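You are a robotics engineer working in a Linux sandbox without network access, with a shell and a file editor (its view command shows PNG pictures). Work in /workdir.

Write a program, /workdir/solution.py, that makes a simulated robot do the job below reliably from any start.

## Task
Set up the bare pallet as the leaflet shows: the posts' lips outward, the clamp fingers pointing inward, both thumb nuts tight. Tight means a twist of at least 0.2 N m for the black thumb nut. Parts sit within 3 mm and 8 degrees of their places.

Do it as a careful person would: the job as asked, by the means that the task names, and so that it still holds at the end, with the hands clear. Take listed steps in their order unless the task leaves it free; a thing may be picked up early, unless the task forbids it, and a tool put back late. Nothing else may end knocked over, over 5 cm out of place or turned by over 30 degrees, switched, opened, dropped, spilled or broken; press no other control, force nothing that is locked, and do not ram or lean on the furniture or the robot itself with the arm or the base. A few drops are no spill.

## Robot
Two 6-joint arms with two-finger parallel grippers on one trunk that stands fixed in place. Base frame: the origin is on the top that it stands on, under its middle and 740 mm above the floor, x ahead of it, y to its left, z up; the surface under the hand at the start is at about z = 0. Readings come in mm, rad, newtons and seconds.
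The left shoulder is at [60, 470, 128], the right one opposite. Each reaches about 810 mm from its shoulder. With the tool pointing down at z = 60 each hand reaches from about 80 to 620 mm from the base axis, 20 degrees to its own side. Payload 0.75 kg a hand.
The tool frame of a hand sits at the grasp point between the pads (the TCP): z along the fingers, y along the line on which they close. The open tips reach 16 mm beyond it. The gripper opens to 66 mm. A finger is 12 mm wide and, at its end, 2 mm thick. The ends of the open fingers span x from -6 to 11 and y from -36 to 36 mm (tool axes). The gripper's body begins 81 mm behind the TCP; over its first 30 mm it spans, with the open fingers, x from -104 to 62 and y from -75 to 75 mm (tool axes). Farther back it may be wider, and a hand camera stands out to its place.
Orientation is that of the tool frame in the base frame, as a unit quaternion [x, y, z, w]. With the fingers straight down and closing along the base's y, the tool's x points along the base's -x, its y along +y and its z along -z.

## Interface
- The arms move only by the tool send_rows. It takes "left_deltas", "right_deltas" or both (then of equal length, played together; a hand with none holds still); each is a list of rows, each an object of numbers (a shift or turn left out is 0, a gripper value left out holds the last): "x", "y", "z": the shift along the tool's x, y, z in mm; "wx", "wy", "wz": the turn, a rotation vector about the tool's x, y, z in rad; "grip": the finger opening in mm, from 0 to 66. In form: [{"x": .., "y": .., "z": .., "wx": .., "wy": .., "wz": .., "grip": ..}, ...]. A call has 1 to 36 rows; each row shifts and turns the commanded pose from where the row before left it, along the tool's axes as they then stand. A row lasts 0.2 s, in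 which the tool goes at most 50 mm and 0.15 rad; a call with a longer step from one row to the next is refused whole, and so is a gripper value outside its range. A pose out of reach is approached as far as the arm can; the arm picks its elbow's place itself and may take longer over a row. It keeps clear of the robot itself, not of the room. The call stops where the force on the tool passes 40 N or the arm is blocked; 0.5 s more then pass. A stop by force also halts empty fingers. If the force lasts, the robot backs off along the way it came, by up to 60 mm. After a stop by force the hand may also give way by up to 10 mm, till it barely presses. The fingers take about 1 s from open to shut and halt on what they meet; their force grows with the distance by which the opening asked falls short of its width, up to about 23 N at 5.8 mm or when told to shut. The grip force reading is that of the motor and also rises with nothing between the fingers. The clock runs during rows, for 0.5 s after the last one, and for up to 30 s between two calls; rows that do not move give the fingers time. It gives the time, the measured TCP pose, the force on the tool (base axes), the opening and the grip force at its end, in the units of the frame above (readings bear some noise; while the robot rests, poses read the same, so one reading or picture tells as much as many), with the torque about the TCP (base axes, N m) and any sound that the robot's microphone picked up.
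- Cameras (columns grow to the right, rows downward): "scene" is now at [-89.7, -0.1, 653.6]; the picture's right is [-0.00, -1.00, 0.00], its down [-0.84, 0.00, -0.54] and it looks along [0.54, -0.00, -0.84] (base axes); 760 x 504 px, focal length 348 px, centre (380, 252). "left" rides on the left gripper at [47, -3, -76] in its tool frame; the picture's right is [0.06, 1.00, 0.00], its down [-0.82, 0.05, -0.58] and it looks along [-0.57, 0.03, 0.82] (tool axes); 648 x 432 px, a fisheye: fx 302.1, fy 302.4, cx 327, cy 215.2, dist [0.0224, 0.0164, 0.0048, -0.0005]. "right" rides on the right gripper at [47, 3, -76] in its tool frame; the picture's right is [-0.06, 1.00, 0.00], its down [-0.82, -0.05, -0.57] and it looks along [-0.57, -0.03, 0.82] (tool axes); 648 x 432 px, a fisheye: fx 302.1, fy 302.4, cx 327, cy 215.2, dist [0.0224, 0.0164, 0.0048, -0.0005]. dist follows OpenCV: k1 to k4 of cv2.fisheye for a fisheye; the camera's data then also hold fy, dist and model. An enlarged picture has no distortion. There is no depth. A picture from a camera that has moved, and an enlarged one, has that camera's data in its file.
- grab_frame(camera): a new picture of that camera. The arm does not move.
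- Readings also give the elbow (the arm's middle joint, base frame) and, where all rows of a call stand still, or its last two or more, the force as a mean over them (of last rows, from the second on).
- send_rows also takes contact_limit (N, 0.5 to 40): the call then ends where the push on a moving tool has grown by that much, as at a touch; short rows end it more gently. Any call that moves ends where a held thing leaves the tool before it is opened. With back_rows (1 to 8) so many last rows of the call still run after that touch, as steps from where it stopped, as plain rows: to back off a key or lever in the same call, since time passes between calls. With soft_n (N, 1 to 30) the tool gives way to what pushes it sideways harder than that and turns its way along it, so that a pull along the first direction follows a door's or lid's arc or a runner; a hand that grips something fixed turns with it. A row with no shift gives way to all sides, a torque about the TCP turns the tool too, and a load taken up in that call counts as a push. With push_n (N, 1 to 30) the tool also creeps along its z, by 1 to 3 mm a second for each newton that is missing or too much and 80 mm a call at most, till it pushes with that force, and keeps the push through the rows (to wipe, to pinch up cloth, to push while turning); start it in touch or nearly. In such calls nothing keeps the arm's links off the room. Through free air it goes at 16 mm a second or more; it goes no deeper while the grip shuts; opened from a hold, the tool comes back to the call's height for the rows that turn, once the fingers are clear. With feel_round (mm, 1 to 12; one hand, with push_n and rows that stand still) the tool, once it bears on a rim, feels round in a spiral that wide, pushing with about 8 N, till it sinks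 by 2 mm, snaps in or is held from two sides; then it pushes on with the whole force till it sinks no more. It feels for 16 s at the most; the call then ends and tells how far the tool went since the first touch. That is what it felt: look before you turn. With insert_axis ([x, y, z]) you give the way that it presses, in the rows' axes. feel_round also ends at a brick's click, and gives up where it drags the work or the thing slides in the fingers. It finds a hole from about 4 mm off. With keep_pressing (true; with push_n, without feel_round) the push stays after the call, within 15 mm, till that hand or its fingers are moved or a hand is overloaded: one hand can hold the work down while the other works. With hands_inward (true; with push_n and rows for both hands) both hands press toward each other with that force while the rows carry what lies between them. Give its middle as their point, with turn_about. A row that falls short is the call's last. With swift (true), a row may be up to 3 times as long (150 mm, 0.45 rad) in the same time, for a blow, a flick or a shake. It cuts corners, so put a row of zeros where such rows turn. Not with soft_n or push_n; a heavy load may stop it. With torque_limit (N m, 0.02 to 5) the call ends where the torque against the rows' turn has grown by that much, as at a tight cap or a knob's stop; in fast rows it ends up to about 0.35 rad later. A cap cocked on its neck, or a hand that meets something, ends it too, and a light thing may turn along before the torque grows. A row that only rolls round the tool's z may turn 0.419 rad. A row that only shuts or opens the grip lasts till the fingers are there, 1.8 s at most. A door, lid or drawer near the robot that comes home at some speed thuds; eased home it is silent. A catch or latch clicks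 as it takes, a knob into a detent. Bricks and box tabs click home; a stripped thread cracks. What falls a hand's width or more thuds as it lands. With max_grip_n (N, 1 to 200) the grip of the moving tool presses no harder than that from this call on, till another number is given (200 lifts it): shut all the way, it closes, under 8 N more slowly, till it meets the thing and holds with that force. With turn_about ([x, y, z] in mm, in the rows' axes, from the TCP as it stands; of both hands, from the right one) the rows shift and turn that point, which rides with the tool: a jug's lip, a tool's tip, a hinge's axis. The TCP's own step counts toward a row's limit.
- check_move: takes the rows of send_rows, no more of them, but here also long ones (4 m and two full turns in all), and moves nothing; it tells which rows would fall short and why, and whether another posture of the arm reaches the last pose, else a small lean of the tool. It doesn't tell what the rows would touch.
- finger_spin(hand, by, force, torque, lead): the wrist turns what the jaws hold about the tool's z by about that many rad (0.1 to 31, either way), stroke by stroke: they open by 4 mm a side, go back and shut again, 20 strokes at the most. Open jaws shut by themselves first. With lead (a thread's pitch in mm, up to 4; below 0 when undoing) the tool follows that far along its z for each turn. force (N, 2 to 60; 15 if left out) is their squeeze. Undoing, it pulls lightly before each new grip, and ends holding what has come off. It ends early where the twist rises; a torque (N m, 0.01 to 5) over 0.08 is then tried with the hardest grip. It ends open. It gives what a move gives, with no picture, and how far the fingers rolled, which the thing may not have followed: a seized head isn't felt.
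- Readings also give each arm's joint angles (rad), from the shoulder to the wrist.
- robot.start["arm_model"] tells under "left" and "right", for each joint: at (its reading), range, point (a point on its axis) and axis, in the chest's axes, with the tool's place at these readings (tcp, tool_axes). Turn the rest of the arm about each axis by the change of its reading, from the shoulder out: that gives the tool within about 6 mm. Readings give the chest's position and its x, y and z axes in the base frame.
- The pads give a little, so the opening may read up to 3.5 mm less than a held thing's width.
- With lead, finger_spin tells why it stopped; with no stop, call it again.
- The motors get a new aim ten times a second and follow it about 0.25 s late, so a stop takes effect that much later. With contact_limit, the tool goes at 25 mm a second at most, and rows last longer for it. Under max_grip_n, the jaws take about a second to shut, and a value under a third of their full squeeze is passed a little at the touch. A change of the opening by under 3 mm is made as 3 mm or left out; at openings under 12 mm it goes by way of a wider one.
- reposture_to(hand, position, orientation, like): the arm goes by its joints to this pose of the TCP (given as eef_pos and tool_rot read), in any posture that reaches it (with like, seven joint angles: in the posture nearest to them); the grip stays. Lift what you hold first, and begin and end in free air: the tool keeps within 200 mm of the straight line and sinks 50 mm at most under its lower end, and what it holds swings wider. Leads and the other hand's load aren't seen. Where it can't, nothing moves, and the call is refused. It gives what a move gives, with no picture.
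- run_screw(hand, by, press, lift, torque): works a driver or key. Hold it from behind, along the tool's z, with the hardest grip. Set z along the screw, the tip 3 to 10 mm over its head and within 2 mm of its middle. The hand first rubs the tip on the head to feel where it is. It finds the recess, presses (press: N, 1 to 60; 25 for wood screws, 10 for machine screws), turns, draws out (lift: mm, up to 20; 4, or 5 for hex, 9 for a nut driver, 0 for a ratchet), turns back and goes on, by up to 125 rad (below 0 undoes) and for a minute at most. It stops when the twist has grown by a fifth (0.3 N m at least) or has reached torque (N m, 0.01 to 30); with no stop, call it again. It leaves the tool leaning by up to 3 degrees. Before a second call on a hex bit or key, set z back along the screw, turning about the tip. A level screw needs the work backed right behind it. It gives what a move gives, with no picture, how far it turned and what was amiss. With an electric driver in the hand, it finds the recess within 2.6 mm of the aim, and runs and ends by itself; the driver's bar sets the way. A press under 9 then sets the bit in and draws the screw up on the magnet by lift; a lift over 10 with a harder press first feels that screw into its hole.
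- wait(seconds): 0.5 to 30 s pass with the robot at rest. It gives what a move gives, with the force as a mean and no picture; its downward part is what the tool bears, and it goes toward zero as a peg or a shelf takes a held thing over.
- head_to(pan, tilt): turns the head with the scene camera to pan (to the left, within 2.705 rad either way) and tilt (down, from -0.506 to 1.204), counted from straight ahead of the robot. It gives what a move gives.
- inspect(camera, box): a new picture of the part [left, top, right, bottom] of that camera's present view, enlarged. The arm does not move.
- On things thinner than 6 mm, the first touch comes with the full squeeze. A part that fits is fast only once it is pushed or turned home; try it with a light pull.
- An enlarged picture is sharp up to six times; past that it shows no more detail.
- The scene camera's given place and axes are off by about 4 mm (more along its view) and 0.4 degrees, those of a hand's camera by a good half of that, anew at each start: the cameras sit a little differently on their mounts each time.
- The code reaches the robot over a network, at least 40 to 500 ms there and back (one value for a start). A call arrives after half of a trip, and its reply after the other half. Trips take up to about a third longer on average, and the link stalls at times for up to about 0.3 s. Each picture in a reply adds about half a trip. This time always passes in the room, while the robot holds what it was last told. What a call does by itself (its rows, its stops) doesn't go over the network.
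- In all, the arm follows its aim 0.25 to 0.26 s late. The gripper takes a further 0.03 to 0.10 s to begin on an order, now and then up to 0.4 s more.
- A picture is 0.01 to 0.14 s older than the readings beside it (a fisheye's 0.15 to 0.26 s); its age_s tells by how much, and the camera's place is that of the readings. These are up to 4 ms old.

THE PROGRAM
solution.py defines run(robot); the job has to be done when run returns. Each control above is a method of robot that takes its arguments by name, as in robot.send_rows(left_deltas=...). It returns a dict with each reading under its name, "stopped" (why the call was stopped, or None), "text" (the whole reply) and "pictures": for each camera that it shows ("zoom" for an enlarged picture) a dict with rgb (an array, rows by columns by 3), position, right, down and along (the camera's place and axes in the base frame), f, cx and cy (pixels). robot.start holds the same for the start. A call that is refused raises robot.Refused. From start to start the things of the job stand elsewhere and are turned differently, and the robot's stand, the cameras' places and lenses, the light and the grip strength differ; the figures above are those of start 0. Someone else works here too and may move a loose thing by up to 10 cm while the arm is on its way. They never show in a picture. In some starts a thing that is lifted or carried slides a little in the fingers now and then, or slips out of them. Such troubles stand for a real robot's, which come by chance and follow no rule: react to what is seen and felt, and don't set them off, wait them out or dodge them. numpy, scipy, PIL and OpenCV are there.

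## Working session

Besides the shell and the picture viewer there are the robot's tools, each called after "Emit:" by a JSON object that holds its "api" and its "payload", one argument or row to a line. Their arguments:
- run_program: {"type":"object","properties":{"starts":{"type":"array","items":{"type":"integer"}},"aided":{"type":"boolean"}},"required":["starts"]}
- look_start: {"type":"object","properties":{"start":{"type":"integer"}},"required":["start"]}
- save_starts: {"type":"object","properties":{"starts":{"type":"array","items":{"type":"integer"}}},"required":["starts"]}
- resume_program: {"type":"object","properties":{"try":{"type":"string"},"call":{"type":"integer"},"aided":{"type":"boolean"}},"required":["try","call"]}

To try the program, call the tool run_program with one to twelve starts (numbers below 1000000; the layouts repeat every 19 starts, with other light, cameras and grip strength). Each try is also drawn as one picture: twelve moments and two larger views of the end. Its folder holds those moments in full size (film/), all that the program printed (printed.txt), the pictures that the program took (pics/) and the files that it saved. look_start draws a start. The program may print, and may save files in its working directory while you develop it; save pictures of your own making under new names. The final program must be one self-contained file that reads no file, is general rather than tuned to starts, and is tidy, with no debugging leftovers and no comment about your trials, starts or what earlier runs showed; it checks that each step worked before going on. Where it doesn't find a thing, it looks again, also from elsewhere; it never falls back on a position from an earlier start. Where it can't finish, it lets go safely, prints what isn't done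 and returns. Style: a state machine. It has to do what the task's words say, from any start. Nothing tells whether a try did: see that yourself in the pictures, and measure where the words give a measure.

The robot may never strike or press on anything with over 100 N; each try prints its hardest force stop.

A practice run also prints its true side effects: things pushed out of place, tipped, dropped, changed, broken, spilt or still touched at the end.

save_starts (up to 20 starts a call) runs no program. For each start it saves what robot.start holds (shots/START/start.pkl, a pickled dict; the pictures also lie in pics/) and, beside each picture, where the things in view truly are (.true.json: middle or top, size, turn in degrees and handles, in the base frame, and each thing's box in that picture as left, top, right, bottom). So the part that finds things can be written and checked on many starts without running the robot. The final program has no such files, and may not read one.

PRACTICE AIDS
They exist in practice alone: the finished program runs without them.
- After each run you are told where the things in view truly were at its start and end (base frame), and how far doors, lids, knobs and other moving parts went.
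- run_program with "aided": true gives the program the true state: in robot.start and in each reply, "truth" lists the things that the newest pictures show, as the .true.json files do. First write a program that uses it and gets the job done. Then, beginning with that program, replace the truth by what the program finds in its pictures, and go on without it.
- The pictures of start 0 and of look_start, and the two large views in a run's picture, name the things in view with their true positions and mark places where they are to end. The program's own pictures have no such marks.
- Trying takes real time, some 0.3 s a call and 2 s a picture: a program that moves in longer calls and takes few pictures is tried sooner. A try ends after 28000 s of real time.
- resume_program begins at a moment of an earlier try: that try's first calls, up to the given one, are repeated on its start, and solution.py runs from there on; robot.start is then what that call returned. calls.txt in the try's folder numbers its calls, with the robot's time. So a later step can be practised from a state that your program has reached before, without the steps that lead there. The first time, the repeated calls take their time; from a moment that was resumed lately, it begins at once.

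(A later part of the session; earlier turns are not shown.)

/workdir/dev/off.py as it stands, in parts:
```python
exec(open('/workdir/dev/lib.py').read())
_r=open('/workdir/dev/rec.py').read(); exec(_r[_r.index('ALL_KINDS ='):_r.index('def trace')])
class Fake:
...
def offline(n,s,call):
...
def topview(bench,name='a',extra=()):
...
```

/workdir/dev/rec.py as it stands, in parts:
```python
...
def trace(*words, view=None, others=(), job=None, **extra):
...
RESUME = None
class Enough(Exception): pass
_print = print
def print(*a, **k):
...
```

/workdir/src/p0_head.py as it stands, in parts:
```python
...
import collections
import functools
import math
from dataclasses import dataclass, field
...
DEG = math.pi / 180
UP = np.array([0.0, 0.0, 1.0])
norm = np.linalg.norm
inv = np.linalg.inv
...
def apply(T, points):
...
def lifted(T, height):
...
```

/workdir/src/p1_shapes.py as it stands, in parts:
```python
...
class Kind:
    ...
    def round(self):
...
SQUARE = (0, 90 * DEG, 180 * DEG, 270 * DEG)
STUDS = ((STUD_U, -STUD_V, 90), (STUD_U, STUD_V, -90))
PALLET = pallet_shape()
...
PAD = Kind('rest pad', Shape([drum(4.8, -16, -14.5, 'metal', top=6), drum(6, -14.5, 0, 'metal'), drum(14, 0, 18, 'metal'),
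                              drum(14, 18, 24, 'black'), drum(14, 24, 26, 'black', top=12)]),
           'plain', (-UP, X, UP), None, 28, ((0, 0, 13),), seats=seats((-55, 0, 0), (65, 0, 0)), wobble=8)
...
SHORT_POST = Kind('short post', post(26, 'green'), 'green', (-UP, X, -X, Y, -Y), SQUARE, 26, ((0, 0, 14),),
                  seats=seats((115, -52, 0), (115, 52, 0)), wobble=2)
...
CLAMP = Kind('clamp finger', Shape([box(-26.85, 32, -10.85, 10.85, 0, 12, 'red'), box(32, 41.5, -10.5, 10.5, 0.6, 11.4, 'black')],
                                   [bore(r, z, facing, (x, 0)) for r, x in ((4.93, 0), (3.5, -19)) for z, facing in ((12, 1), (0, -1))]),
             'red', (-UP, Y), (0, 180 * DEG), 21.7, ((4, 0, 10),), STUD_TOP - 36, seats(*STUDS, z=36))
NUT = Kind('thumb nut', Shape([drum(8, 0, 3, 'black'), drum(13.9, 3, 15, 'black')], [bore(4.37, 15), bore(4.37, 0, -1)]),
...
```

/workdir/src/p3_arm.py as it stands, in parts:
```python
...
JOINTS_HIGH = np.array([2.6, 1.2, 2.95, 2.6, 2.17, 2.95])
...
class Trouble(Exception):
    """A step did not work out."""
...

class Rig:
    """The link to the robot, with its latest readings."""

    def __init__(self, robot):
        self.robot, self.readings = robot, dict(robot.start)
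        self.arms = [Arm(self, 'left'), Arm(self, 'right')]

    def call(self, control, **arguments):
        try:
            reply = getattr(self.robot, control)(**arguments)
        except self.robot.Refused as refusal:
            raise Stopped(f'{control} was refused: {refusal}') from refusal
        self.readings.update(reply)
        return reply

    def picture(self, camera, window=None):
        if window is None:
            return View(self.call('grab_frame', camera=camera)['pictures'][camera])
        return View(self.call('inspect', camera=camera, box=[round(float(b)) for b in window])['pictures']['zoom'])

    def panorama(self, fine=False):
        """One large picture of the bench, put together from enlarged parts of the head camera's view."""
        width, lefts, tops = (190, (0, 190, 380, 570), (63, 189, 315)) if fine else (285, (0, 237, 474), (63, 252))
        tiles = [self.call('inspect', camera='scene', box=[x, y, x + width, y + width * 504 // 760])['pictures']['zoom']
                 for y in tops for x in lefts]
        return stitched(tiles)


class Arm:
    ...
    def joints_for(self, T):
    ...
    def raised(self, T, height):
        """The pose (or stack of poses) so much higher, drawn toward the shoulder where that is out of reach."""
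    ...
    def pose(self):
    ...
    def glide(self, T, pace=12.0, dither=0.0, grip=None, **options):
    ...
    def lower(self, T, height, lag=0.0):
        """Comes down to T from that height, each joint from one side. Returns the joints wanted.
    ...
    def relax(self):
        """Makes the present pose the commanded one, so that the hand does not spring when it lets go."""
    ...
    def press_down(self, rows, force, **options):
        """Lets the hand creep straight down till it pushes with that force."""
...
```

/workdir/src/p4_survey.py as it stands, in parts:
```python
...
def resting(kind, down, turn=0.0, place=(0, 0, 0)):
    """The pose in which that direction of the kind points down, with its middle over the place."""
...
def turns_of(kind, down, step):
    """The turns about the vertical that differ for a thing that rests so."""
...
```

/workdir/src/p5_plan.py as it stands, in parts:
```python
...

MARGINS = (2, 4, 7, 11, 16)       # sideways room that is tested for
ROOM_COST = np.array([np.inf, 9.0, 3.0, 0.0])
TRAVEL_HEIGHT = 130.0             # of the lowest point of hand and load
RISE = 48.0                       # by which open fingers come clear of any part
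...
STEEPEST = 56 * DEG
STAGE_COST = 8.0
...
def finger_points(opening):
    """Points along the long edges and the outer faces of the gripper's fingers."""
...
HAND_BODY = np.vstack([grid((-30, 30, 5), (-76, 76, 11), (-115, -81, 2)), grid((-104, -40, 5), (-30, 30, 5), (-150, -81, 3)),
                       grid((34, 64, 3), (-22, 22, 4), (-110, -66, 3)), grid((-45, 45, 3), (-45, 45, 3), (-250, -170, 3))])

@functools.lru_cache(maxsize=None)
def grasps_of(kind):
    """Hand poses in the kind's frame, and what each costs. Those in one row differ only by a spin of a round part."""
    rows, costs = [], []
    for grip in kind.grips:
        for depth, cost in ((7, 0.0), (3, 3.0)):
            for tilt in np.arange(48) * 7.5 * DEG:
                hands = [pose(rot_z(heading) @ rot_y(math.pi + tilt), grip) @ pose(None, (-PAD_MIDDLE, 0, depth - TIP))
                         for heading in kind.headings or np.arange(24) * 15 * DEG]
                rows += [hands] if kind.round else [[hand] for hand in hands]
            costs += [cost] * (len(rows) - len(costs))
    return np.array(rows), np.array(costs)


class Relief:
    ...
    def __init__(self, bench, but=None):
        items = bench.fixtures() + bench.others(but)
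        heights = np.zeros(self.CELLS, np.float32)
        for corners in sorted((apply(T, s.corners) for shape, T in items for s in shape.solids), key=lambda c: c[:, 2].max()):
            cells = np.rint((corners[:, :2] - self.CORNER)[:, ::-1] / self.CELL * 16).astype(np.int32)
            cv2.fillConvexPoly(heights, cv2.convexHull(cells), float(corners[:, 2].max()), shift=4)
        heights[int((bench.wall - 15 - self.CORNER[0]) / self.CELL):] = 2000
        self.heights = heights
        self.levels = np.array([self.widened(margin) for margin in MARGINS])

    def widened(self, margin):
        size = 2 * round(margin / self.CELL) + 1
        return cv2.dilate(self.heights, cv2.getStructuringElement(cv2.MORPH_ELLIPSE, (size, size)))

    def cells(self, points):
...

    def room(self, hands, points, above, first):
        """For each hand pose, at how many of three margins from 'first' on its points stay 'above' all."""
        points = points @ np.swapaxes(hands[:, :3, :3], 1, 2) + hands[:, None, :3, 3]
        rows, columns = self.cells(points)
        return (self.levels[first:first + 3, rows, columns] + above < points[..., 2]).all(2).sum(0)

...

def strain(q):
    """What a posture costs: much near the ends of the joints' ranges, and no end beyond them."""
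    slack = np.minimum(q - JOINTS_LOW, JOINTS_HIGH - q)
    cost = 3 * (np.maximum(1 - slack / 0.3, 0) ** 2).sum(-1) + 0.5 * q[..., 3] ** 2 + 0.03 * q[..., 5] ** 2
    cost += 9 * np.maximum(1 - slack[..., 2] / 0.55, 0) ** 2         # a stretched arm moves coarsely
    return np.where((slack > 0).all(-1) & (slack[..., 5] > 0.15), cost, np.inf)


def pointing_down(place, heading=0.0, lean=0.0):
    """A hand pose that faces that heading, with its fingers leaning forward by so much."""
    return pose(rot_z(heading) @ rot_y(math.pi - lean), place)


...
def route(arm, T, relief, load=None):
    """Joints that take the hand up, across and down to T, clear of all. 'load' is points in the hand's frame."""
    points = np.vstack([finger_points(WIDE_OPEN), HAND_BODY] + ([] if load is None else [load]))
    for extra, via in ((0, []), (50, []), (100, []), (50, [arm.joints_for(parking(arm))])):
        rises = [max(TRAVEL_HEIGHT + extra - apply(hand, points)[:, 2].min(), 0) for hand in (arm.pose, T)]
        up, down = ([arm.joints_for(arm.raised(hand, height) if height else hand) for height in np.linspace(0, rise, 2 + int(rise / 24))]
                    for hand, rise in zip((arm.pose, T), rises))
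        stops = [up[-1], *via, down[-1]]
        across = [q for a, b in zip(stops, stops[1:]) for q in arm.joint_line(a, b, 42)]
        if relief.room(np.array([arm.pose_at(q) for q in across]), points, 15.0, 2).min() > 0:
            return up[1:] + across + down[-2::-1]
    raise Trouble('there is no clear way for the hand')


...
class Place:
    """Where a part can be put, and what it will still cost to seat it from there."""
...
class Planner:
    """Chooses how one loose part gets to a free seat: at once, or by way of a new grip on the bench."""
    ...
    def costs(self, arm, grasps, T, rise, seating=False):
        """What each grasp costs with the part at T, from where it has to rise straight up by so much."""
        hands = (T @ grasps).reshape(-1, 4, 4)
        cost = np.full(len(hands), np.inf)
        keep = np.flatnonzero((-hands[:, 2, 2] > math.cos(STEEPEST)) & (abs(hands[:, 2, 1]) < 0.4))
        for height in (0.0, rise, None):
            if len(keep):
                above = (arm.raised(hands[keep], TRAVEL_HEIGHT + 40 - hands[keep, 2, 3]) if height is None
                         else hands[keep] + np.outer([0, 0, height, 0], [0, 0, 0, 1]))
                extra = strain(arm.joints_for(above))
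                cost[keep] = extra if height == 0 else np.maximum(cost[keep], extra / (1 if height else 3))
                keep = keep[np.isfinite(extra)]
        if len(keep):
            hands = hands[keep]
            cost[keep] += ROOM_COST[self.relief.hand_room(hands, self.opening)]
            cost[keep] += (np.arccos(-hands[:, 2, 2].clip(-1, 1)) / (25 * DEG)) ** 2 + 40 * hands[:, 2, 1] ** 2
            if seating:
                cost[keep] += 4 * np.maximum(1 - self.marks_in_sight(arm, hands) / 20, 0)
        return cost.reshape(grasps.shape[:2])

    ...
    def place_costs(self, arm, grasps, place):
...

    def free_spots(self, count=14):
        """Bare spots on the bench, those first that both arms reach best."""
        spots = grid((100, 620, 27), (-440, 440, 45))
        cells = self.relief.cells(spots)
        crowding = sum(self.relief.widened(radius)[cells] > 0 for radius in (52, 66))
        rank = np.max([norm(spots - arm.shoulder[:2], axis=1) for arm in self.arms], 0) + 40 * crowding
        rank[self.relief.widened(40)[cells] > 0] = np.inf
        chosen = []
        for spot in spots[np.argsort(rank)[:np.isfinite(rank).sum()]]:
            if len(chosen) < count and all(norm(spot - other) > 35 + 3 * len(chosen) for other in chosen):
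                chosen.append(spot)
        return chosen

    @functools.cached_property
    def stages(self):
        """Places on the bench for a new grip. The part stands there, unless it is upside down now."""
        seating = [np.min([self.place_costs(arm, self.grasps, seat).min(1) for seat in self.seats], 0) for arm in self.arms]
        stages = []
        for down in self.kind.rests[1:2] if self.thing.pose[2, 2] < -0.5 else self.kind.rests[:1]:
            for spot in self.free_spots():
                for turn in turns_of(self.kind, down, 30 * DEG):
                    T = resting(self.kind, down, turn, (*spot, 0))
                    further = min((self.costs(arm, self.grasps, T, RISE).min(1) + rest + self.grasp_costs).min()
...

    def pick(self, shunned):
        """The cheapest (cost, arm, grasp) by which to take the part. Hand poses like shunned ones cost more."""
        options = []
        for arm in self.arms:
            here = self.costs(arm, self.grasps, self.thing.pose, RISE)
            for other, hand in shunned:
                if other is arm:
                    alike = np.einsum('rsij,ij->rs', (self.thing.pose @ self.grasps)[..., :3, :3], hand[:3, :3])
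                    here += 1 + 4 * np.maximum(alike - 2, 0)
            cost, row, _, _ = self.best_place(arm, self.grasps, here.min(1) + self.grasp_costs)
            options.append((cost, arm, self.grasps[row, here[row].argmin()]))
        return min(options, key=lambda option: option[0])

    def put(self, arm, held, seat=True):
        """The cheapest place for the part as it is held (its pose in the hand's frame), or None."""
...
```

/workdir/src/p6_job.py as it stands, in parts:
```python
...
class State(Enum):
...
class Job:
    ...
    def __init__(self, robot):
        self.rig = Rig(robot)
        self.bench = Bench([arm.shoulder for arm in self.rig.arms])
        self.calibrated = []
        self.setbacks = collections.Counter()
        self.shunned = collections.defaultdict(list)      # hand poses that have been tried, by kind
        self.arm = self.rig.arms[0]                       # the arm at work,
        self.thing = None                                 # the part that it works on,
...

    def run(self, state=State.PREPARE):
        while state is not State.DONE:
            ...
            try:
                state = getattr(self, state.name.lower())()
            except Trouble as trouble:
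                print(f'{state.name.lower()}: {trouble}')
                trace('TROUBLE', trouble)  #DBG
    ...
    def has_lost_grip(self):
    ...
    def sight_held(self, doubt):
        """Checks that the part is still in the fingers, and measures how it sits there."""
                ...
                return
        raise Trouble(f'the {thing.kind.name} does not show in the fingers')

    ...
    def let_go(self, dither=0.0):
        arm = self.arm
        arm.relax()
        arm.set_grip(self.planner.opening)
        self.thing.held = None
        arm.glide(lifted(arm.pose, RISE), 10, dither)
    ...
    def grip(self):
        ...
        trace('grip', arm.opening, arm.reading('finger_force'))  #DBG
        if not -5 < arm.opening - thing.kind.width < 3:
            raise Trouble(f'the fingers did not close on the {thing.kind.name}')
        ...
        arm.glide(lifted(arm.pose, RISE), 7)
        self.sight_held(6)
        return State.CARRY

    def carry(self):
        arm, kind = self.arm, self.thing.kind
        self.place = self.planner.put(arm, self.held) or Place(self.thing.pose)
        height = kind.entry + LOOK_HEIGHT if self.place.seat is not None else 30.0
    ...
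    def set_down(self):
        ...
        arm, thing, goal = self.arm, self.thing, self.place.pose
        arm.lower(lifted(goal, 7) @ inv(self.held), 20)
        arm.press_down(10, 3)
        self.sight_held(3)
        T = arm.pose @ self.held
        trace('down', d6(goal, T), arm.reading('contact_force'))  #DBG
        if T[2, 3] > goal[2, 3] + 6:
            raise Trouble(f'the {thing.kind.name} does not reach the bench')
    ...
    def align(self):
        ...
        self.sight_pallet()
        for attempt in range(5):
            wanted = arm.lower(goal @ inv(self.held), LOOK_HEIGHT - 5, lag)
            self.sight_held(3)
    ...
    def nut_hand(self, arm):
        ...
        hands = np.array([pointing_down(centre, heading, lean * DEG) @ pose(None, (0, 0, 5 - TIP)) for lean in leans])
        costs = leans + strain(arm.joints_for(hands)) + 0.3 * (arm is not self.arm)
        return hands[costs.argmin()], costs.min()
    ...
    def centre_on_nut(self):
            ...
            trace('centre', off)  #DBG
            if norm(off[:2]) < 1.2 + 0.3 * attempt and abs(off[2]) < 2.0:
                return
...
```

View /workdir/v/a.png

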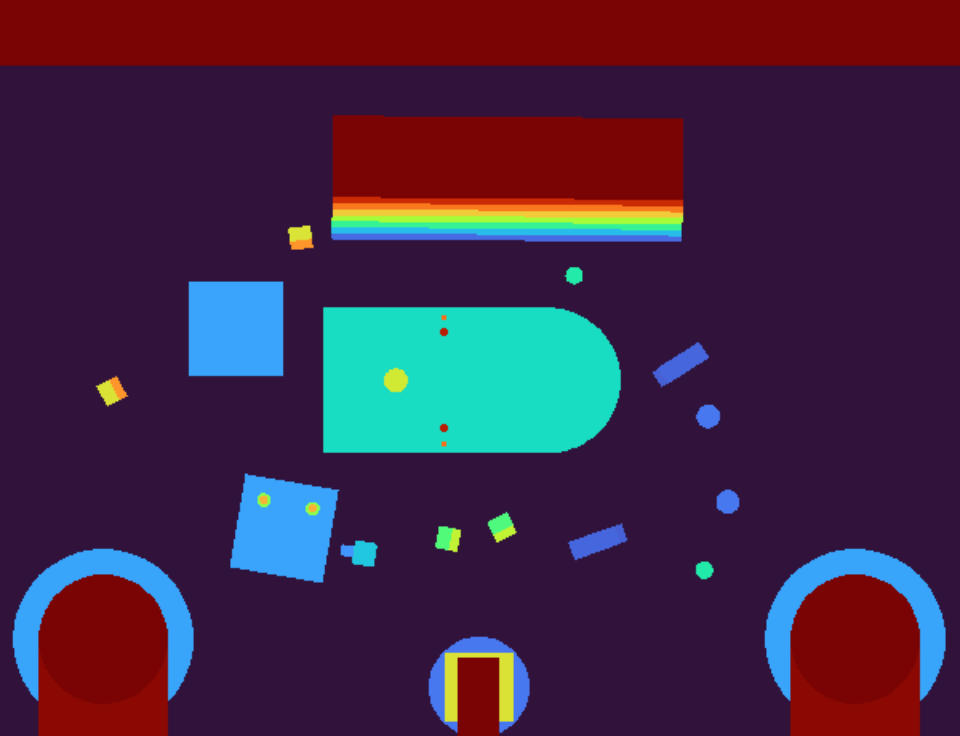

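```bash
cd /workdir; cat > dev/f7.py <<'E'
exec(open('/workdir/dev/off.py').read())
job,st=offline(22,28,311); b=job.bench; kind=job.step
print(b.leaflet[:3,3])
for t in b.things:
    if t.kind is kind and t.seat is None:
        p=Planner(job.rig.arms,b,t,11)
        for a in job.rig.arms:
          for r in range(len(p.grasps)//2):
            h=t.pose@p.grasps[r,0]
            if -h[2,2]<math.cos(STEEPEST) or not np.isfinite(strain(a.joints_for(h))): continue
            P=apply(h,HAND_BODY); lv=p.relief.levels[2][p.relief.cells(P)]; bad=lv+9>=P[:,2]
            print(a.name,r,'z',h[:3,2],'q',a.joints_for(h),'up %.1f'%strain(a.joints_for(lifted(h,RISE))),'f',p.relief.room(h[None],finger_points(p.opening),1.4,0),bad.sum(),np.round(np.c_[HAND_BODY,P,lv][bad][:1]))
topview(b)
E
python3 dev/f7.py; grep -n -A14 "^311 " runs/022_start28/trace.txt | cut -c1-160 | head -30
```

```text
[591.57   4.86   0.  ]
left 9 z [ 0.23 -0.12 -0.97] q [ 0.75  1.06  0.48 -0.07  1.36 -2.76] up inf f [3] 1 [[-56.  30. -81. 458.  47. 101.  94.]]
left 13 z [ 0.34 -0.18 -0.92] q [ 0.77  0.89  0.85 -0.12  1.05 -2.71] up 2.0 f [3] 2 [[-56.  30. -81. 450.  51.  89.  94.]]
left 17 z [ 0.44 -0.23 -0.87] q [ 0.78  0.79  1.07 -0.21  0.8  -2.63] up 0.2 f [3] 3 [[-30.  30. -81. 464.  43.  90.  94.]]
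left 21 z [ 0.54 -0.28 -0.79] q [ 0.79  0.73  1.24 -0.35  0.59 -2.49] up 0.2 f [0] 12 [[-30.  30. -81. 458.  47.  80.  94.]]
left 25 z [ 0.63 -0.32 -0.71] q [ 0.8   0.7   1.37 -0.64  0.4  -2.2 ] up 0.4 f [0] 29 [[-30.  30. -81. 452.  49.  69.  94.]]
left 29 z [ 0.71 -0.36 -0.61] q [ 0.82  0.69  1.47 -1.25  0.3  -1.59] up 1.9 f [0] 47 [[-30.  30. -81. 448.  51.  57.  94.]]
left 167 z [ 0.71 -0.36 -0.61] q [ 0.82  0.69  1.45 -1.18  0.31  1.47] up 1.6 f [0] 19 [[ 15. -46. -81. 454.  32.  75.  94.]]
left 171 z [ 0.63 -0.32 -0.71] q [ 0.8   0.71  1.34 -0.61  0.42  0.91] up 0.2 f [0] 8 [[ 30. -46. -81. 450.  33.  75.  94.]]
left 175 z [ 0.54 -0.28 -0.79] q [ 0.79  0.75  1.2  -0.34  0.61  0.64] up 0.1 f [0] 5 [[ 30. -46. -81. 456.  30.  85.  94.]]
left 179 z [ 0.44 -0.23 -0.87] q [ 0.78  0.81  1.02 -0.2   0.83  0.5 ] up 0.0 f [1] 2 [[ 34. -22. -66. 478.  46.  79.  79.]]
left 183 z [ 0.34 -0.18 -0.92] q [ 0.77  0.92  0.78 -0.12  1.08  0.42] up 2.9 f [3] 3 [[ 34. -22. -66. 484.  43.  87.  79.]]
right 22 z [ 0.28  0.54 -0.79] q [0.78 0.92 0.89 0.25 0.66 2.71] up 1.3 f [3] 6 [[-30. -61. -81. 453.  -9.  80.  80.]]
right 26 z [ 0.32  0.63 -0.71] q [0.77 0.86 1.07 0.45 0.44 2.51] up 0.3 f [1] 13 [[-30. -61. -81. 450. -14.  69.  80.]]
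right 30 z [ 0.36  0.7  -0.61] q [0.76 0.83 1.21 0.85 0.28 2.11] up 1.7 f [0] 31 [[-30. -61. -81. 448. -18.  57.  80.]]
right 164 z [ 0.36  0.7  -0.61] q [ 0.77  0.83  1.17  0.78  0.29 -0.95] up 1.3 f [0] 8 [[ 30.  46. -81. 464. -20.  64.  80.]]
right 168 z [ 0.32  0.63 -0.71] q [ 0.78  0.87  1.03  0.42  0.47 -0.59] up 0.1 f [2] 5 [[ 30.  46. -81. 466. -16.  75.  80.]]
right 172 z [ 0.28  0.54 -0.79] q [ 0.79  0.94  0.83  0.24  0.7  -0.41] up 1.6 f [3] 1 [[ 30.  61. -81. 456.  -3.  85.  80.]]
right 176 z [ 0.23  0.44 -0.87] q [ 0.8   1.1   0.48  0.13  1.01 -0.3 ] up inf f [2] 0 []
261:311 531 survey True [396.1  47.3] -89.66 missing []
262:311 531 == PLAN right short post
263:311 531 TROUBLE no hand can get at the short post
264:311 531 == RECOVER left short post
265-312 533 == SURVEY left short post
266-318 533 survey True [396.1  47.3] -89.66 missing []
267-318 533 == PLAN left short post
268-318 533 plan short post [543.6  36.9  15.8] up 1.00 right cost 23.5 tilt 31 11
269-318 533 == APPROACH right short post
270-321 547 sight 0.75 0.46 0.43 0.46 [ 0.4 -0.3 -1.4  0.1  0.4 -2.6]
271-323 553 sight 0.70 [-0.  -0.4  0.8 -0.7  0.5 -0.1]
272-323 553 off [ 4.2  2.2 -4.1]
273-325 557 sight 0.80 [ 0.3  0.4 -0.2  0.  -0.2 -0.1]
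274-325 557 off [-3.1 -1.7  4.2]
275-327 561 sight 0.79 [-0.2  0.1  0.1  0.   0.1  0. ]
276-327 561 off [ 3.4  0.4 -6.8]
277-329 566 sight 0.80 [ 0.1 -0.2  0.1 -0.  -0.  -0.1]
278-329 566 off [-1.1  0.3  1.5]
```

View /workdir/v/a.png

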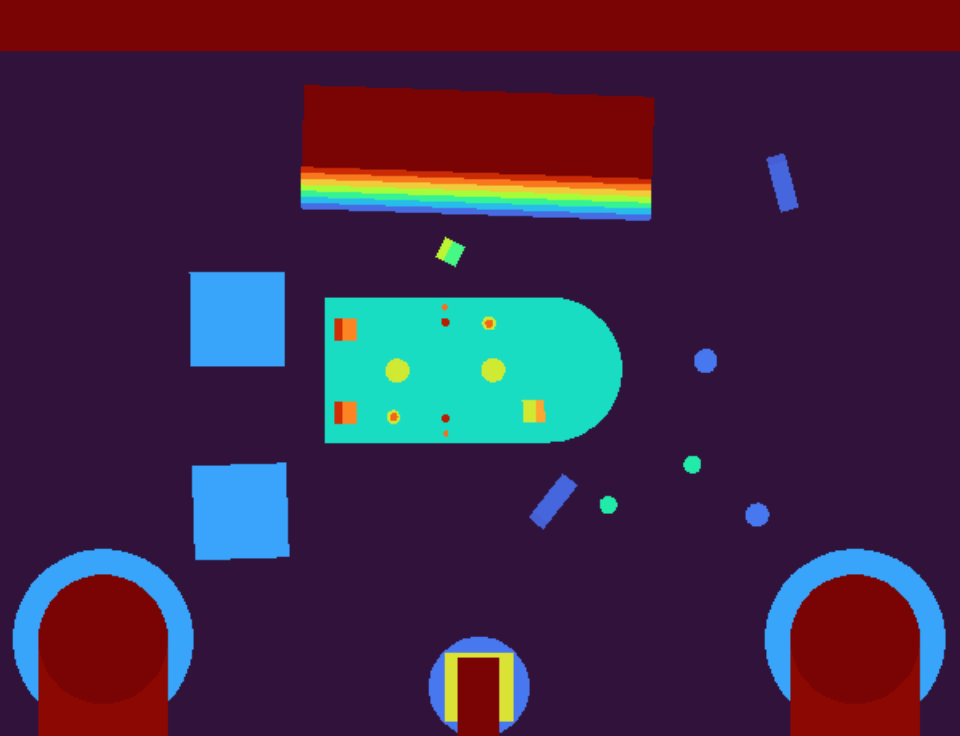

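```bash
cd /workdir; python3 - <<'E'
p='src/p5_plan.py'; s=open(p).read()
def rep(a,b):
    global s
    assert s.count(a)==1,(s.count(a),a); s=s.replace(a,b)
rep('''MARGINS = (2, 4, 7, 11, 16)       # sideways room that is tested for
ROOM_COST = np.array([np.inf, 9.0, 3.0, 0.0])
''','''FINGER_ROOM = ((2, 0.5), (2, 1.4), (4, 1.4), (7, 1.4))      # grades of room: sideways, and underneath
BODY_ROOM = ((2, 3), (7, 9), (11, 9), (16, 9))
ROOM_COST = np.array([np.inf, 25.0, 9.0, 3.0, 0.0])         # for none, one, ... of these grades
''')
rep("for tilt in np.arange(48) * 7.5 * DEG:","for tilt in np.arange(72) * 5 * DEG:")
rep('''        self.heights = heights
        self.levels = np.array([self.widened(margin) for margin in MARGINS])

    def widened(self, margin):
        size = 2 * round(margin / self.CELL) + 1
        return cv2.dilate(self.heights, cv2.getStructuringElement(cv2.MORPH_ELLIPSE, (size, size)))
''','''        self.heights, self._widened = heights, {}

    def widened(self, margin):
        if margin not in self._widened:
            size = 2 * round(margin / self.CELL) + 1
            self._widened[margin] = cv2.dilate(self.heights, cv2.getStructuringElement(cv2.MORPH_ELLIPSE, (size, size)))
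        return self._widened[margin]
''')
rep(s[s.index("    def room(self, hands"):s.index("def strain(q)")],'''    def room(self, hands, points, grades):
        """For each hand pose, how many of the grades of room its points have."""
        points = points @ np.swapaxes(hands[:, :3, :3], 1, 2) + hands[:, None, :3, 3]
        cells = self.cells(points)
        return sum((self.widened(sideways)[cells] + under < points[..., 2]).all(1) for sideways, under in grades)

    def hand_room(self, hands, opening):
        return np.minimum(self.room(hands, finger_points(opening), FINGER_ROOM), self.room(hands, HAND_BODY, BODY_ROOM))


''')
rep('''        up, down = ([arm.joints_for(arm.raised(hand, height) if height else hand) for height in np.linspace(0, rise, 2 + int(rise / 24))]
                    for hand, rise in zip((arm.pose, T), rises))
''','''        up, down = ([within_range(arm.joints_for(arm.raised(hand, height) if height else hand))
                     for height in np.linspace(0, rise, 2 + int(rise / 24))] for hand, rise in zip((arm.pose, T), rises))
''')
rep("points, 15.0, 2).min() > 0:","points, [(7, 15)]).all():")
rep('''def pointing_down(''','''def within_range(q):
    """The joints, with the wrist bent no farther than it goes."""
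    return np.r_[q[:4], min(q[4], JOINTS_HIGH[4]), q[5]]


def pointing_down(''')
rep(s[s.index("        for height in (0.0, rise, None):"):s.index("        if len(keep):\n            hands = hands[keep]")],'''        for height in (0.0, rise):
            if len(keep):
                extra = strain(arm.joints_for(hands[keep] + np.outer([0, 0, height, 0], [0, 0, 0, 1])))
                cost[keep] = np.maximum(cost[keep], extra) if height else extra
                keep = keep[np.isfinite(extra)]
''')
rep(s[s.index("    @functools.cached_property\n    def stages"):s.index("    def pick(self")],'''    def stages_for(self, down, onward, extra):
        """Places where the part rests that way, given what each row of grasps costs each arm from there on."""
        stages = []
        for spot in self.spots:
            for turn in turns_of(self.kind, down, 30 * DEG):
                T = resting(self.kind, down, turn, (*spot, 0))
                further = min(self.cheapest(arm, T, rest + self.grasp_costs) for arm, rest in zip(self.arms, onward))
                stages.append(Place(T, None, STAGE_COST + extra + min(further, 60.0)))
        return sorted(stages, key=lambda place: place.further)

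    def cheapest(self, arm, T, rest):
        rows = np.isfinite(rest)
        return (self.costs(arm, self.grasps[rows], T, RISE).min(1) + rest[rows]).min(initial=np.inf)

    def onward(self, places):
        """For each arm, what it costs each row of grasps to finish by way of one of the places."""
        return [np.min([self.place_costs(arm, self.grasps, place).min(1) + place.further for place in places], 0)
                for arm in self.arms]

    @functools.cached_property
    def stands(self):
        """Places on the bench where the part can stand for a new grip."""
        return self.stages_for(-UP, self.onward(self.seats), self.kind.wobble)

    @functools.cached_property
    def beds(self):
        """Places on the bench where a part that is not upright can lie, and be got at better."""
        if self.thing.pose[2, 2] > 0.7:
            return []
        down = min((d for d in self.kind.rests if not d[2]), key=lambda d: self.thing.pose[2, :3] @ d)
        return self.stages_for(down, self.onward(self.seats + self.stands[:24:3]), 4.0)

    def best_place(self, arm, grasps, spent, seat=True):
        """The cheapest (cost, row of grasps, spin, place), given what each row has cost so far."""
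        best, rows = (np.inf, 0, 0, None), np.flatnonzero(np.isfinite(spent))
        for places, least in (('seats', 0), ('stands', STAGE_COST), ('beds', 2 * STAGE_COST))[not seat:]:
            for place in getattr(self, places) if spent.min() + least < best[0] else ():
                if spent.min() + place.further < best[0]:
                    total = self.place_costs(arm, grasps[rows], place) + spent[rows, None] + place.further
                    row, spin = np.unravel_index(total.argmin(), total.shape)
                    best = min(best, (total[row, spin], rows[row], spin, place), key=lambda option: option[0])
        return best

''')
rep("    def free_spots(self, count=14):","    @functools.cached_property\n    def spots(self):")
rep("len(chosen) < count and","len(chosen) < 14 and")
open(p,'w').write(s)

p='src/p6_job.py'; s=open(p).read()
rep("self.place = self.planner.put(arm, self.held) or Place(self.thing.pose)","self.place = self.planner.put(arm, self.held, seat=self.fumbles < 2) or Place(self.thing.pose)")
rep("        self.sight_held(6)\n        return State.CARRY","        self.fumbles = 0\n        self.sight_held(6)\n        return State.CARRY")
rep("        arm.relax()\n        if self.held is not None and self.has_lost_grip():","        arm.relax()\n        self.fumbles += 1\n        if self.held is not None and self.has_lost_grip():")
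rep("        self.shunned = collections","        self.fumbles = 0                                  # troubles since the last grip\n        self.shunned = collections")
rep("except Trouble as trouble:\n","except Exception as trouble:\n                if not isinstance(trouble, Trouble): HALT(trouble)  #DBG\n")
rep("""        for attempt in range(5):
            self.arm.glide(self.bench.pallet @ self.grasp, 8, dither=2)""","""        for attempt in range(6):
            self.arm.glide(self.bench.pallet @ self.grasp, 8, dither=2)""")
rep("if norm(off[:2]) < 1.2 + 0.3 * attempt and abs(off[2]) < 2.0:","if norm(off[:2]) < 1.2 + 0.3 * attempt and abs(off[2]) < 2.0 + 0.3 * attempt:")
rep("costs = leans + strain(","costs = 0.7 * leans + strain(")
open(p,'w').write(s)
p='dev/rec.py'; s=open(p).read()
rep("class Enough(Exception): pass","class Enough(BaseException): pass\ndef HALT(e): trace('EXC', traceback.format_exc()[-900:]); print(traceback.format_exc()[-600:])")
open(p,'w').write(s)
E
cat dev/c7.py | head -50
```

```text
import lib,sys
from lib import *
def fake_arm(name):
    a=Arm.__new__(Arm); a.name=name; a.side=1 if name=='left' else -1; a.shoulder=np.array([60,470*a.side,128.]); a.errors=np.zeros(24)
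    a.mount=pose(np.array([[0,1,0],[-.82,0,-.58],[-.58,0,.82]]).T,(47,0,-76)); return a
ARMS=[fake_arm('left'),fake_arm('right')]
def bench_of(s):
    T=truth_of(s); B=Bench([a.shoulder for a in ARMS]); P=[t for t in T if 'pallet' in t['name']]
    c=P[0]['centre'] if P else {3:(290,10),15:(390,-90)}[s]; B.pallet=pose(rot_z(-math.pi/2),(c[0],c[1]+40,32)); B.wall=c[0]+405; B.leaflet=pose(rot_y(30*DEG),(c[0]+175,c[1],0))
    for t in T:
        k=NAME.get(t['name'],t['name'])
        if 'block' in k: B.things.append(Thing(BLOCK,resting(BLOCK,-UP,t['yaw']*DEG,(*t['centre'][:2],0))))
        elif k in KINDS: B.things.append(Thing(KINDS[k],resting(KINDS[k],X,t['yaw']*DEG+(math.pi if 'pad' in k else 0),(*t['centre'][:2],0)) if t['tilt'] else truth_pose(t)))
    return B
def tilt(H): return round(math.degrees(math.acos(min(1,-H[2,2]))))
if __name__=='__main__':
  for s in map(int,sys.argv[1:]):
    B=bench_of(s); out=[]; t0=time.time()
    for k in PARTS:
        for it in range(6):
            loose=[t for t in B.things if t.kind is k and t.seat is None]
            if not loose: break
            opts=[(P.pick([]),P) for P in (Planner(ARMS,B,t,11) for t in loose)]
            (c,arm,G,pl),P=min(opts,key=lambda o:o[0][0]); th=P.thing
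            if not np.isfinite(c): out.append(f'{k.name}:NONE@{th.middle[:2].round()}'); B.things.remove(th); continue
            pl=P.put(arm,inv(G)); out.append(f"{k.name.split()[-1][:3] if 'post' not in k.name else k.name[:2]}:{arm.name[0]}{tilt(th.pose@G)}>{tilt(pl.pose@G)}{'' if pl.seat is not None else 'S'}({c:.0f})"); th.pose,th.seat=pl.pose,pl.seat
    print(s,'%.0fs'%(time.time()-t0),' '.join(out))
```

```bash
cd /workdir/dev; export OMP_NUM_THREADS=1; (python3 c7.py 0 1 2 3 4 5 6 7 8 9 > /tmp/p1.txt 2>&1 &  python3 c7.py 10 11 12 13 14 15 16 17 18 > /tmp/p2.txt 2>&1; wait); cat /tmp/p1.txt /tmp/p2.txt
```

```text
Traceback (most recent call last):
  File "/workdir/dev/c7.py", line 24, in <module>
    (c,arm,G,pl),P=min(opts,key=lambda o:o[0][0]); th=P.thing
    ^^^^^^^^^^^^
ValueError: not enough values to unpack (expected 4, got 3)
Traceback (most recent call last):
  File "/workdir/dev/c7.py", line 24, in <module>
    (c,arm,G,pl),P=min(opts,key=lambda o:o[0][0]); th=P.thing
    ^^^^^^^^^^^^
ValueError: not enough values to unpack (expected 4, got 3)
```

```bash
cd /workdir/dev; sed -i 's/(c,arm,G,pl),P=min/(c,arm,G),P=min/' c7.py; export OMP_NUM_THREADS=1; (python3 c7.py 0 1 2 3 4 5 6 7 8 9 > /tmp/p1.txt 2>&1 &  python3 c7.py 10 11 12 13 14 15 16 17 18 > /tmp/p2.txt 2>&1; wait); cat /tmp/p1.txt /tmp/p2.txt
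```

```text
0 8s pad:l0>0(0) pad:l38>55(14) pin:l0>0(0) pin:l20>20(2) ta:l0>0(0) ta:l15>15(1) sh:r0>0(0) sh:r10>10(0) sle:r15>15(1) sle:r30>30(7) fin:l20>20(2) fin:r0>0S(9) fin:l15>15(1) nut:r15>15(1) nut:r30>30(4)
1 9s pad:l0>0(0) pad:l15>15(1) pin:l0>0(0) pin:l20>20(2) ta:l0>0(0) ta:l10>10(0) sh:r25>25(3) sh:l30>30S(20) sh:r0>0(0) sle:r15>15(1) sle:r30>30(7) fin:l10>10(0) fin:r0>0S(9) fin:l15>15(1) nut:r15>15(1) nut:l25>25(2)
2 11s pad:r0>0(0) pad:l5>5(0) pin:l0>0(0) pin:l35>35(9) ta:l0>0(0) ta:l30>30(4) sh:r15>15(10) sh:l10>10S(11) sh:r0>0(0) sle:r0>0(0) sle:r5>5(0) fin:r5>5(0) fin:r0>0(0) nut:r0>0(0) nut:r20>20(2)
3 5s pad:l15>15(1) pad:l25>25(5) pin:l0>0(0) pin:l5>5(0) ta:l0>0(0) ta:l5>5(1) sh:l5>5(1) sh:l30>30(8) sle:r10>10(0) sle:r20>20(3) fin:r10>10(1) fin:r25>25(4) nut:l0>0(0) nut:r20>20(1)
4 3s pad:l0>0(0) pad:r10>10(0) pin:l0>0(0) pin:l20>20(2) ta:l0>0(0) ta:l0>0(0) sh:l20>20(2) sh:r40>40(8) sle:l0>0(0) sle:r30>30(7) fin:r20>20(5) clamp finger:NONE@[ 630. -155.] nut:l0>0(0) nut:r30>30(4)
5 5s pad:l0>0(0) pad:l15>15(1) pin:l0>0(0) pin:l20>20(2) ta:l0>0(0) ta:l0>0(0) sh:l25>25(2) sh:l35>35S(40) sh:r10>10(0) sle:r15>15(1) sle:r30>30(7) fin:l0>0(0) fin:r0>0S(9) fin:l15>15(1) nut:r15>15(1) nut:r30>30(4)
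6 11s pad:l0>0(0) pad:l20>20(1) pin:l0>0(0) pin:l25>25(3) ta:l0>0(0) ta:l10>10(0) sh:r0>0(0) sh:l40>50S(18) sh:r0>0(0) sle:r10>10(1) sle:l25>25(3) fin:r0>0(0) fin:r20>20(2) nut:r0>0(0) nut:r15>15(2)
7 16s pad:l0>0(0) pad:l10>10(1) pin:l0>0(0) pin:l5>5(0) ta:l0>0(0) ta:l0>0(0) sh:l0>0(1) sh:l5>5S(14) sh:r10>10(0) sle:l10>10(0) sle:r25>25(3) fin:r0>0S(8) fin:l0>0(0) fin:r0>0S(8) fin:l0>0(0) nut:r20>20(2) nut:l20>20(9)
8 6s pad:l0>0(0) pad:r10>10(0) pin:l0>0(0) pin:l20>20(2) ta:l0>0(0) ta:l0>0(0) sh:r5>5(0) sh:r5>5(8) sle:l15>15(1) sle:r30>30(7) fin:r20>20(3) fin:r5>5S(9) fin:l15>15(1) nut:r15>15(1) nut:r30>30(4)
9 9s pad:l0>0(0) pad:l15>15(1) pin:l0>0(0) pin:l20>20(2) ta:l0>0(0) ta:l15>15(2) sh:l15>15(2) sh:r35>35S(25) sh:r10>10(0) sle:r15>15(1) sle:l25>25(3) fin:l10>10(1) fin:r5>5S(10) fin:l15>15(1) nut:r15>15(1) nut:r30>30(4)
10 16s pad:l0>0(0) pad:r10>10(0) pin:l0>0(0) pin:l20>20(2) ta:l0>0(0) ta:l45>45S(20) ta:l0>0(0) sh:l15>15S(12) sh:r0>0(0) sh:r30>30S(21) sh:r10>10(0) sle:r15>15(1) sle:r30>30(7) fin:r25>25(3) fin:r15>15S(11) fin:l15>15(1) nut:l10>10(0) nut:r30>30(4)
11 11s pad:l0>0(0) pad:r0>0(0) pin:l0>0(0) pin:l30>30(3) ta:l0>0(0) ta:l5>5(0) sh:l0>0S(10) sh:r0>0(0) sh:l0>0S(10) sh:r0>0(0) sle:r10>10(1) sle:r15>15(2) fin:r0>0(0) fin:r25>25(5) nut:r0>0(0) nut:r10>10(1)
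12 7s pad:l0>0(0) pad:l15>15(1) pin:l0>0(0) pin:l20>20(2) ta:l0>0(0) ta:l0>0(0) sh:r5>5(0) sh:l10>10S(12) sh:r5>5(0) sle:r15>15(1) sle:r30>30(7) fin:l0>0(0) fin:l30>30(4) nut:r15>15(1) nut:r30>30(4)
13 6s pad:l0>0(0) pad:l15>15(1) pin:l0>0(0) pin:l20>20(2) ta:l0>0(0) ta:l0>0(0) sh:l20>20(2) sh:l35>35S(18) sh:r5>5(0) sle:l0>0(0) sle:l35>35(6) fin:r25>25(3) fin:r0>0S(9) fin:l15>15(1) nut:r15>15(1) nut:r30>30(4)
14 9s pad:l0>0(0) pad:r15>15(1) pin:l0>0(0) pin:l20>20(2) ta:l0>0(0) ta:l20>20(6) sh:l20>20(2) sh:l15>15S(12) sh:r5>5(0) sle:r15>15(1) sle:r30>30(7) fin:l0>0(0) fin:r0>0S(9) fin:l15>15(1) nut:r15>15(1) nut:r30>30(4)
15 5s pad:r0>0(0) pad:l10>10(0) pin:l0>0(0) pin:r55>55(18) ta:l0>0(0) ta:l5>5(0) sh:r0>0(0) sh:r15>15(8) sle:r0>0(0) sle:r15>15(1) fin:r0>0(0) fin:r15>15(1) nut:r0>0(0) nut:r15>15(1)
16 8s pad:l0>0(0) pad:l10>10(1) pin:l0>0(0) pin:l15>15(1) ta:l0>0(0) ta:l15>15(1) sh:r0>0(0) sh:l0>0S(10) sh:r0>0(0) sle:r10>10(1) sle:r25>25(5) fin:r15>15(2) fin:r0>0S(8) fin:l10>10(0) nut:r10>10(1) nut:r25>25(2)
17 9s pad:l0>0(0) pad:l0>0(0) pin:l0>0(0) pin:l5>5(0) ta:l0>0(0) ta:l15>15(2) sh:l0>0(0) sh:l15>15(1) sle:r25>25(3) sle:r0>0S(8) sle:l0>0(0) fin:l0>0(0) fin:r0>0S(8) fin:l0>0(0) nut:l0>0(0) nut:r35>35(5)
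18 9s pad:l0>0(0) pad:l25>25(2) pin:l0>0(0) pin:l30>30(7) ta:l0>0(0) ta:l20>20(10) sh:r15>15(1) sh:l20>20S(11) sh:r0>0(0) sle:r5>5(0) sle:l25>25(2) fin:r5>5(0) fin:r25>25(3) nut:r5>5(0) nut:r30>30(3)
```

```bash
cd /workdir; cat > dev/f7.py <<'E'
exec(open('/workdir/dev/off.py').read())
job,st=offline(22,23,60); b=job.bench; kind=CLAMP
print(b.leaflet[:3,3],b.pallet[:3,3],b.wall)
for t in b.things:
    if t.kind is kind and t.seat is None and t.pose[0,3]>550:
        print(t.pose)
        p=Planner(job.rig.arms,b,t,11); print(p.pick([])[0])
        for a in job.rig.arms:
          for r in range(len(p.grasps)//2):
            h=t.pose@p.grasps[r,0]
            if -h[2,2]<math.cos(STEEPEST) or not np.isfinite(strain(a.joints_for(h))): continue
            P=apply(h,HAND_BODY); lv=p.relief.widened(2)[p.relief.cells(P)]; bad=lv+3>=P[:,2]
            print(a.name,r,'z',h[:3,2],'q',a.joints_for(h),'up %.1f'%strain(a.joints_for(lifted(h,RISE))),'f',p.relief.room(h[None],finger_points(p.opening),FINGER_ROOM),bad.sum(),np.round(np.c_[HAND_BODY,P,lv][bad][:1]))
topview(b)
E
python3 dev/f7.py
```

```text
[557.08 155.22   0.  ] [385.34  55.28  32.  ] 800.3448721430373
[[   0.86    0.51    0.    618.93]
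 [  -0.51    0.86   -0.   -145.48]
 [  -0.      0.      1.     -0.03]
 [   0.      0.      0.      1.  ]]
inf
right 15 z [ 0.49 -0.29 -0.82] q [ 0.67  1.12  0.55 -0.53  1.29 -1.83] up 13.1 f [1] 3 [[-15. -76. -81. 603. -48.  73.  78.]]
right 17 z [ 0.55 -0.32 -0.77] q [ 0.7   1.09  0.64 -0.63  1.23 -1.75] up 6.7 f [4] 3 [[-15. -76. -81. 599. -45.  67.  65.]]
right 19 z [ 0.61 -0.36 -0.71] q [ 0.72  1.08  0.7  -0.74  1.2  -1.66] up 4.0 f [2] 11 [[  0. -76. -81. 604. -49.  71.  78.]]
right 21 z [ 0.66 -0.39 -0.65] q [ 0.74  1.08  0.75 -0.85  1.18 -1.57] up 2.7 f [2] 22 [[-15. -76. -81. 591. -41.  54.  52.]]
right 23 z [ 0.7  -0.41 -0.58] q [ 0.75  1.09  0.78 -0.95  1.18 -1.49] up 2.1 f [1] 35 [[-30. -76. -81. 581. -35.  34.  39.]]
right 122 z [ 0.7  -0.41 -0.58] q [ 0.74  1.06  0.8  -0.95  1.16  1.63] up 1.8 f [0] 5 [[-30.  76. -81. 615. -55.  90.  91.]]
right 124 z [ 0.66 -0.39 -0.65] q [ 0.72  1.06  0.76 -0.85  1.16  1.55] up 2.5 f [0] 5 [[-30.  76. -81. 621. -58.  94. 104.]]
right 126 z [ 0.61 -0.36 -0.71] q [ 0.7   1.06  0.71 -0.74  1.18  1.46] up 3.8 f [1] 4 [[-30.  76. -81. 627. -62.  98. 117.]]
right 128 z [ 0.55 -0.32 -0.77] q [ 0.68  1.08  0.64 -0.63  1.22  1.37] up 6.8 f [1] 3 [[-15.  76. -81. 624. -60.  91. 104.]]
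right 130 z [ 0.49 -0.29 -0.82] q [ 0.65  1.11  0.54 -0.52  1.28  1.28] up inf f [1] 2 [[  0.  76. -81. 620. -58.  86. 104.]]
```

View /workdir/v/a.png

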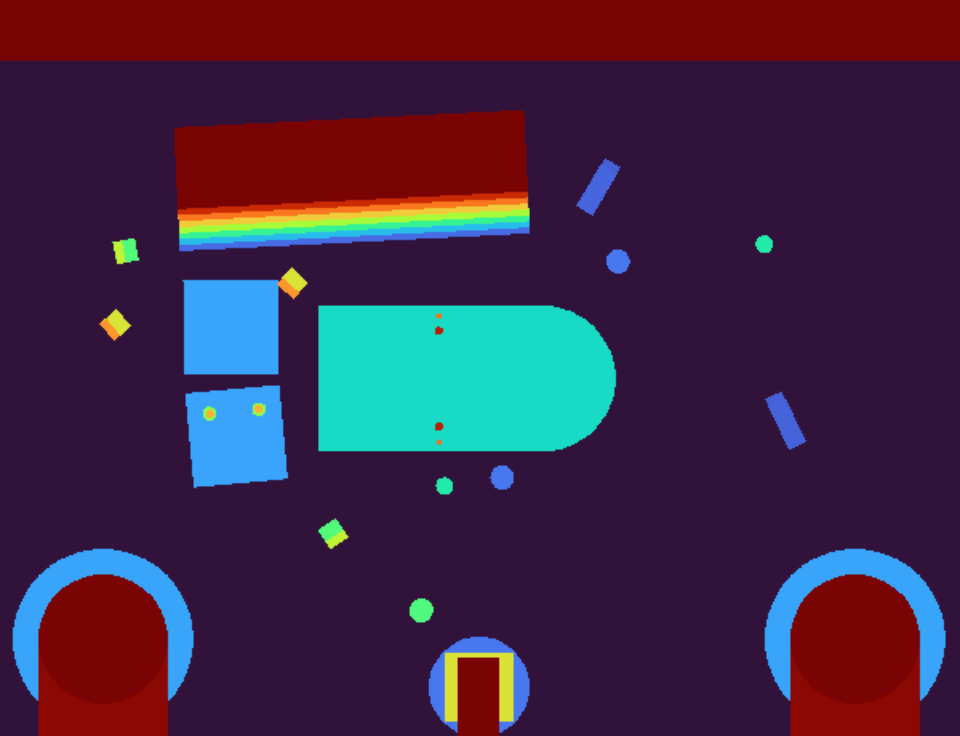

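```bash
cd /workdir; python3 - <<'E'
def rep(a,b):
    global s
    assert s.count(a)==1,(s.count(a),a); s=s.replace(a,b)
p='src/p1_shapes.py'; s=open(p).read()
rep("'red', (-UP, Y), (0, 180 * DEG), 21.7,","'red', (-UP, Y), LENGTHWISE, 21.7,")
rep("STUDS = (","LENGTHWISE = tuple(np.radians([0, 180, -35, 35, 145, 215]))       # the skew ones serve to turn a part\nSTUDS = (")
open(p,'w').write(s)
p='src/p5_plan.py'; s=open(p).read()
rep('''            costs += [cost] * (len(rows) - len(costs))
''','''            costs += [cost + 30 * is_skew(kind, row[0]) for row in rows[len(costs):]]
''')
rep('''@functools.lru_cache(maxsize=None)
def grasps_of''','''def is_skew(kind, grasp):
    """Whether the fingers close at an angle to the part's faces."""
    return not kind.round and abs(grasp[0, 1] * grasp[1, 1]) > 0.1


@functools.lru_cache(maxsize=None)
def grasps_of''')
open(p,'w').write(s)
p='src/p6_job.py'; s=open(p).read()
rep('''        if not -5 < arm.opening - thing.kind.width < 3:''','''        if is_skew(thing.kind, self.grasp):           # that has only turned the part to where a hand can take it
            self.let_go()
            self.bench.things.remove(thing)
            self.setbacks[thing.kind] += 1
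            return State.SURVEY
        if not -5 < arm.opening - thing.kind.width < 3:''')
rep('''        self.sight_held(6)
        return State.SET_DOWN if self.place.seat is None else State.ALIGN
''','''        if self.place.seat is None:
            return State.SET_DOWN
        self.sight_held(6)
        return State.ALIGN
''')
rep(s[s.index("        arm.lower(lifted(goal, 7) @ inv(self.held), 20)"):s.index("        T = arm.pose @ self.held\n        trace('down'")],'''        with contextlib.suppress(Unseen):
            self.sight_held(6)
        arm.lower(lifted(goal, 9) @ inv(self.held), 20)
        arm.press_down(12, 3)
        with contextlib.suppress(Unseen):
            self.sight_held(3)
''')
rep("        if T[2, 3] > goal[2, 3] + 6:","        if T[2, 3] > goal[2, 3] + 6 + 2 * self.fumbles:")
rep("raise Trouble(f'the {thing.kind.name} does not show in the fingers')","raise Unseen(f'the {thing.kind.name} does not show in the fingers')")
open(p,'w').write(s)
p='src/p3_arm.py'; s=open(p).read()
rep('''class Rig:''','''class Unseen(Trouble):
    """A part does not show where it should be."""


class Rig:''')
open(p,'w').write(s)
p='src/p0_head.py'; s=open(p).read()
rep("import functools\n","import contextlib\nimport functools\n")
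open(p,'w').write(s)
E
cat > dev/f7.py <<'E'
exec(open('/workdir/dev/off.py').read())
for n,s,c,kind in((22,23,60,CLAMP),(22,19,103,PAD),(22,25,283,SHORT_POST),(22,28,311,SHORT_POST)):
  job,st=offline(n,s,c); b=job.bench
  for t in b.things:
    if t.kind is kind and t.seat is None:
        t0=time.time(); p=Planner(job.rig.arms,b,t,11); c,a,G=p.pick([]); pl=p.put(a,inv(G))
        print(s,t.pose[:3,3],'%.1f'%c,a.name,(t.pose@G)[:3,2],is_skew(kind,G),pl.pose[:3,3],pl.pose[:3,2],pl.seat is not None,(pl.pose@G)[:3,2],'%.1fs'%(time.time()-t0))
E
python3 dev/f7.py; cd dev; ./mk.sh rec.py
```

```text
23 [ 326.91 -385.73   -0.27] 4.7 right [ 0.23  0.12 -0.97] False [325.36  50.12  68.  ] [ 0. -0.  1.] True [ 0.26  0.   -0.97] 0.1s
23 [ 618.93 -145.48   -0.03] 32.8 right [ 0.42  0.04 -0.91] True [325.36  50.12  68.  ] [ 0. -0.  1.] True [ 0.35  0.24 -0.91] 0.0s
19 [168.77 155.96  13.98] 19.6 left [-0.  0. -1.] False [165. 120.  14.] [-1.  0.  0.] False [-0.  0. -1.] 2.5s
25 [498.2  339.39  12.9 ] 19.9 left [-0.53 -0.24 -0.81] False [ 100. -120.   16.] [0. 0. 1.] False [-0.71 -0.41 -0.57] 2.1s
28 [544.06  36.32  15.17] 20.5 right [ 0.26  0.51 -0.82] False [ 180. -120.   16.] [0. 0. 1.] False [-0.5  -0.29 -0.82] 1.6s
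2014 ../solution.py
```

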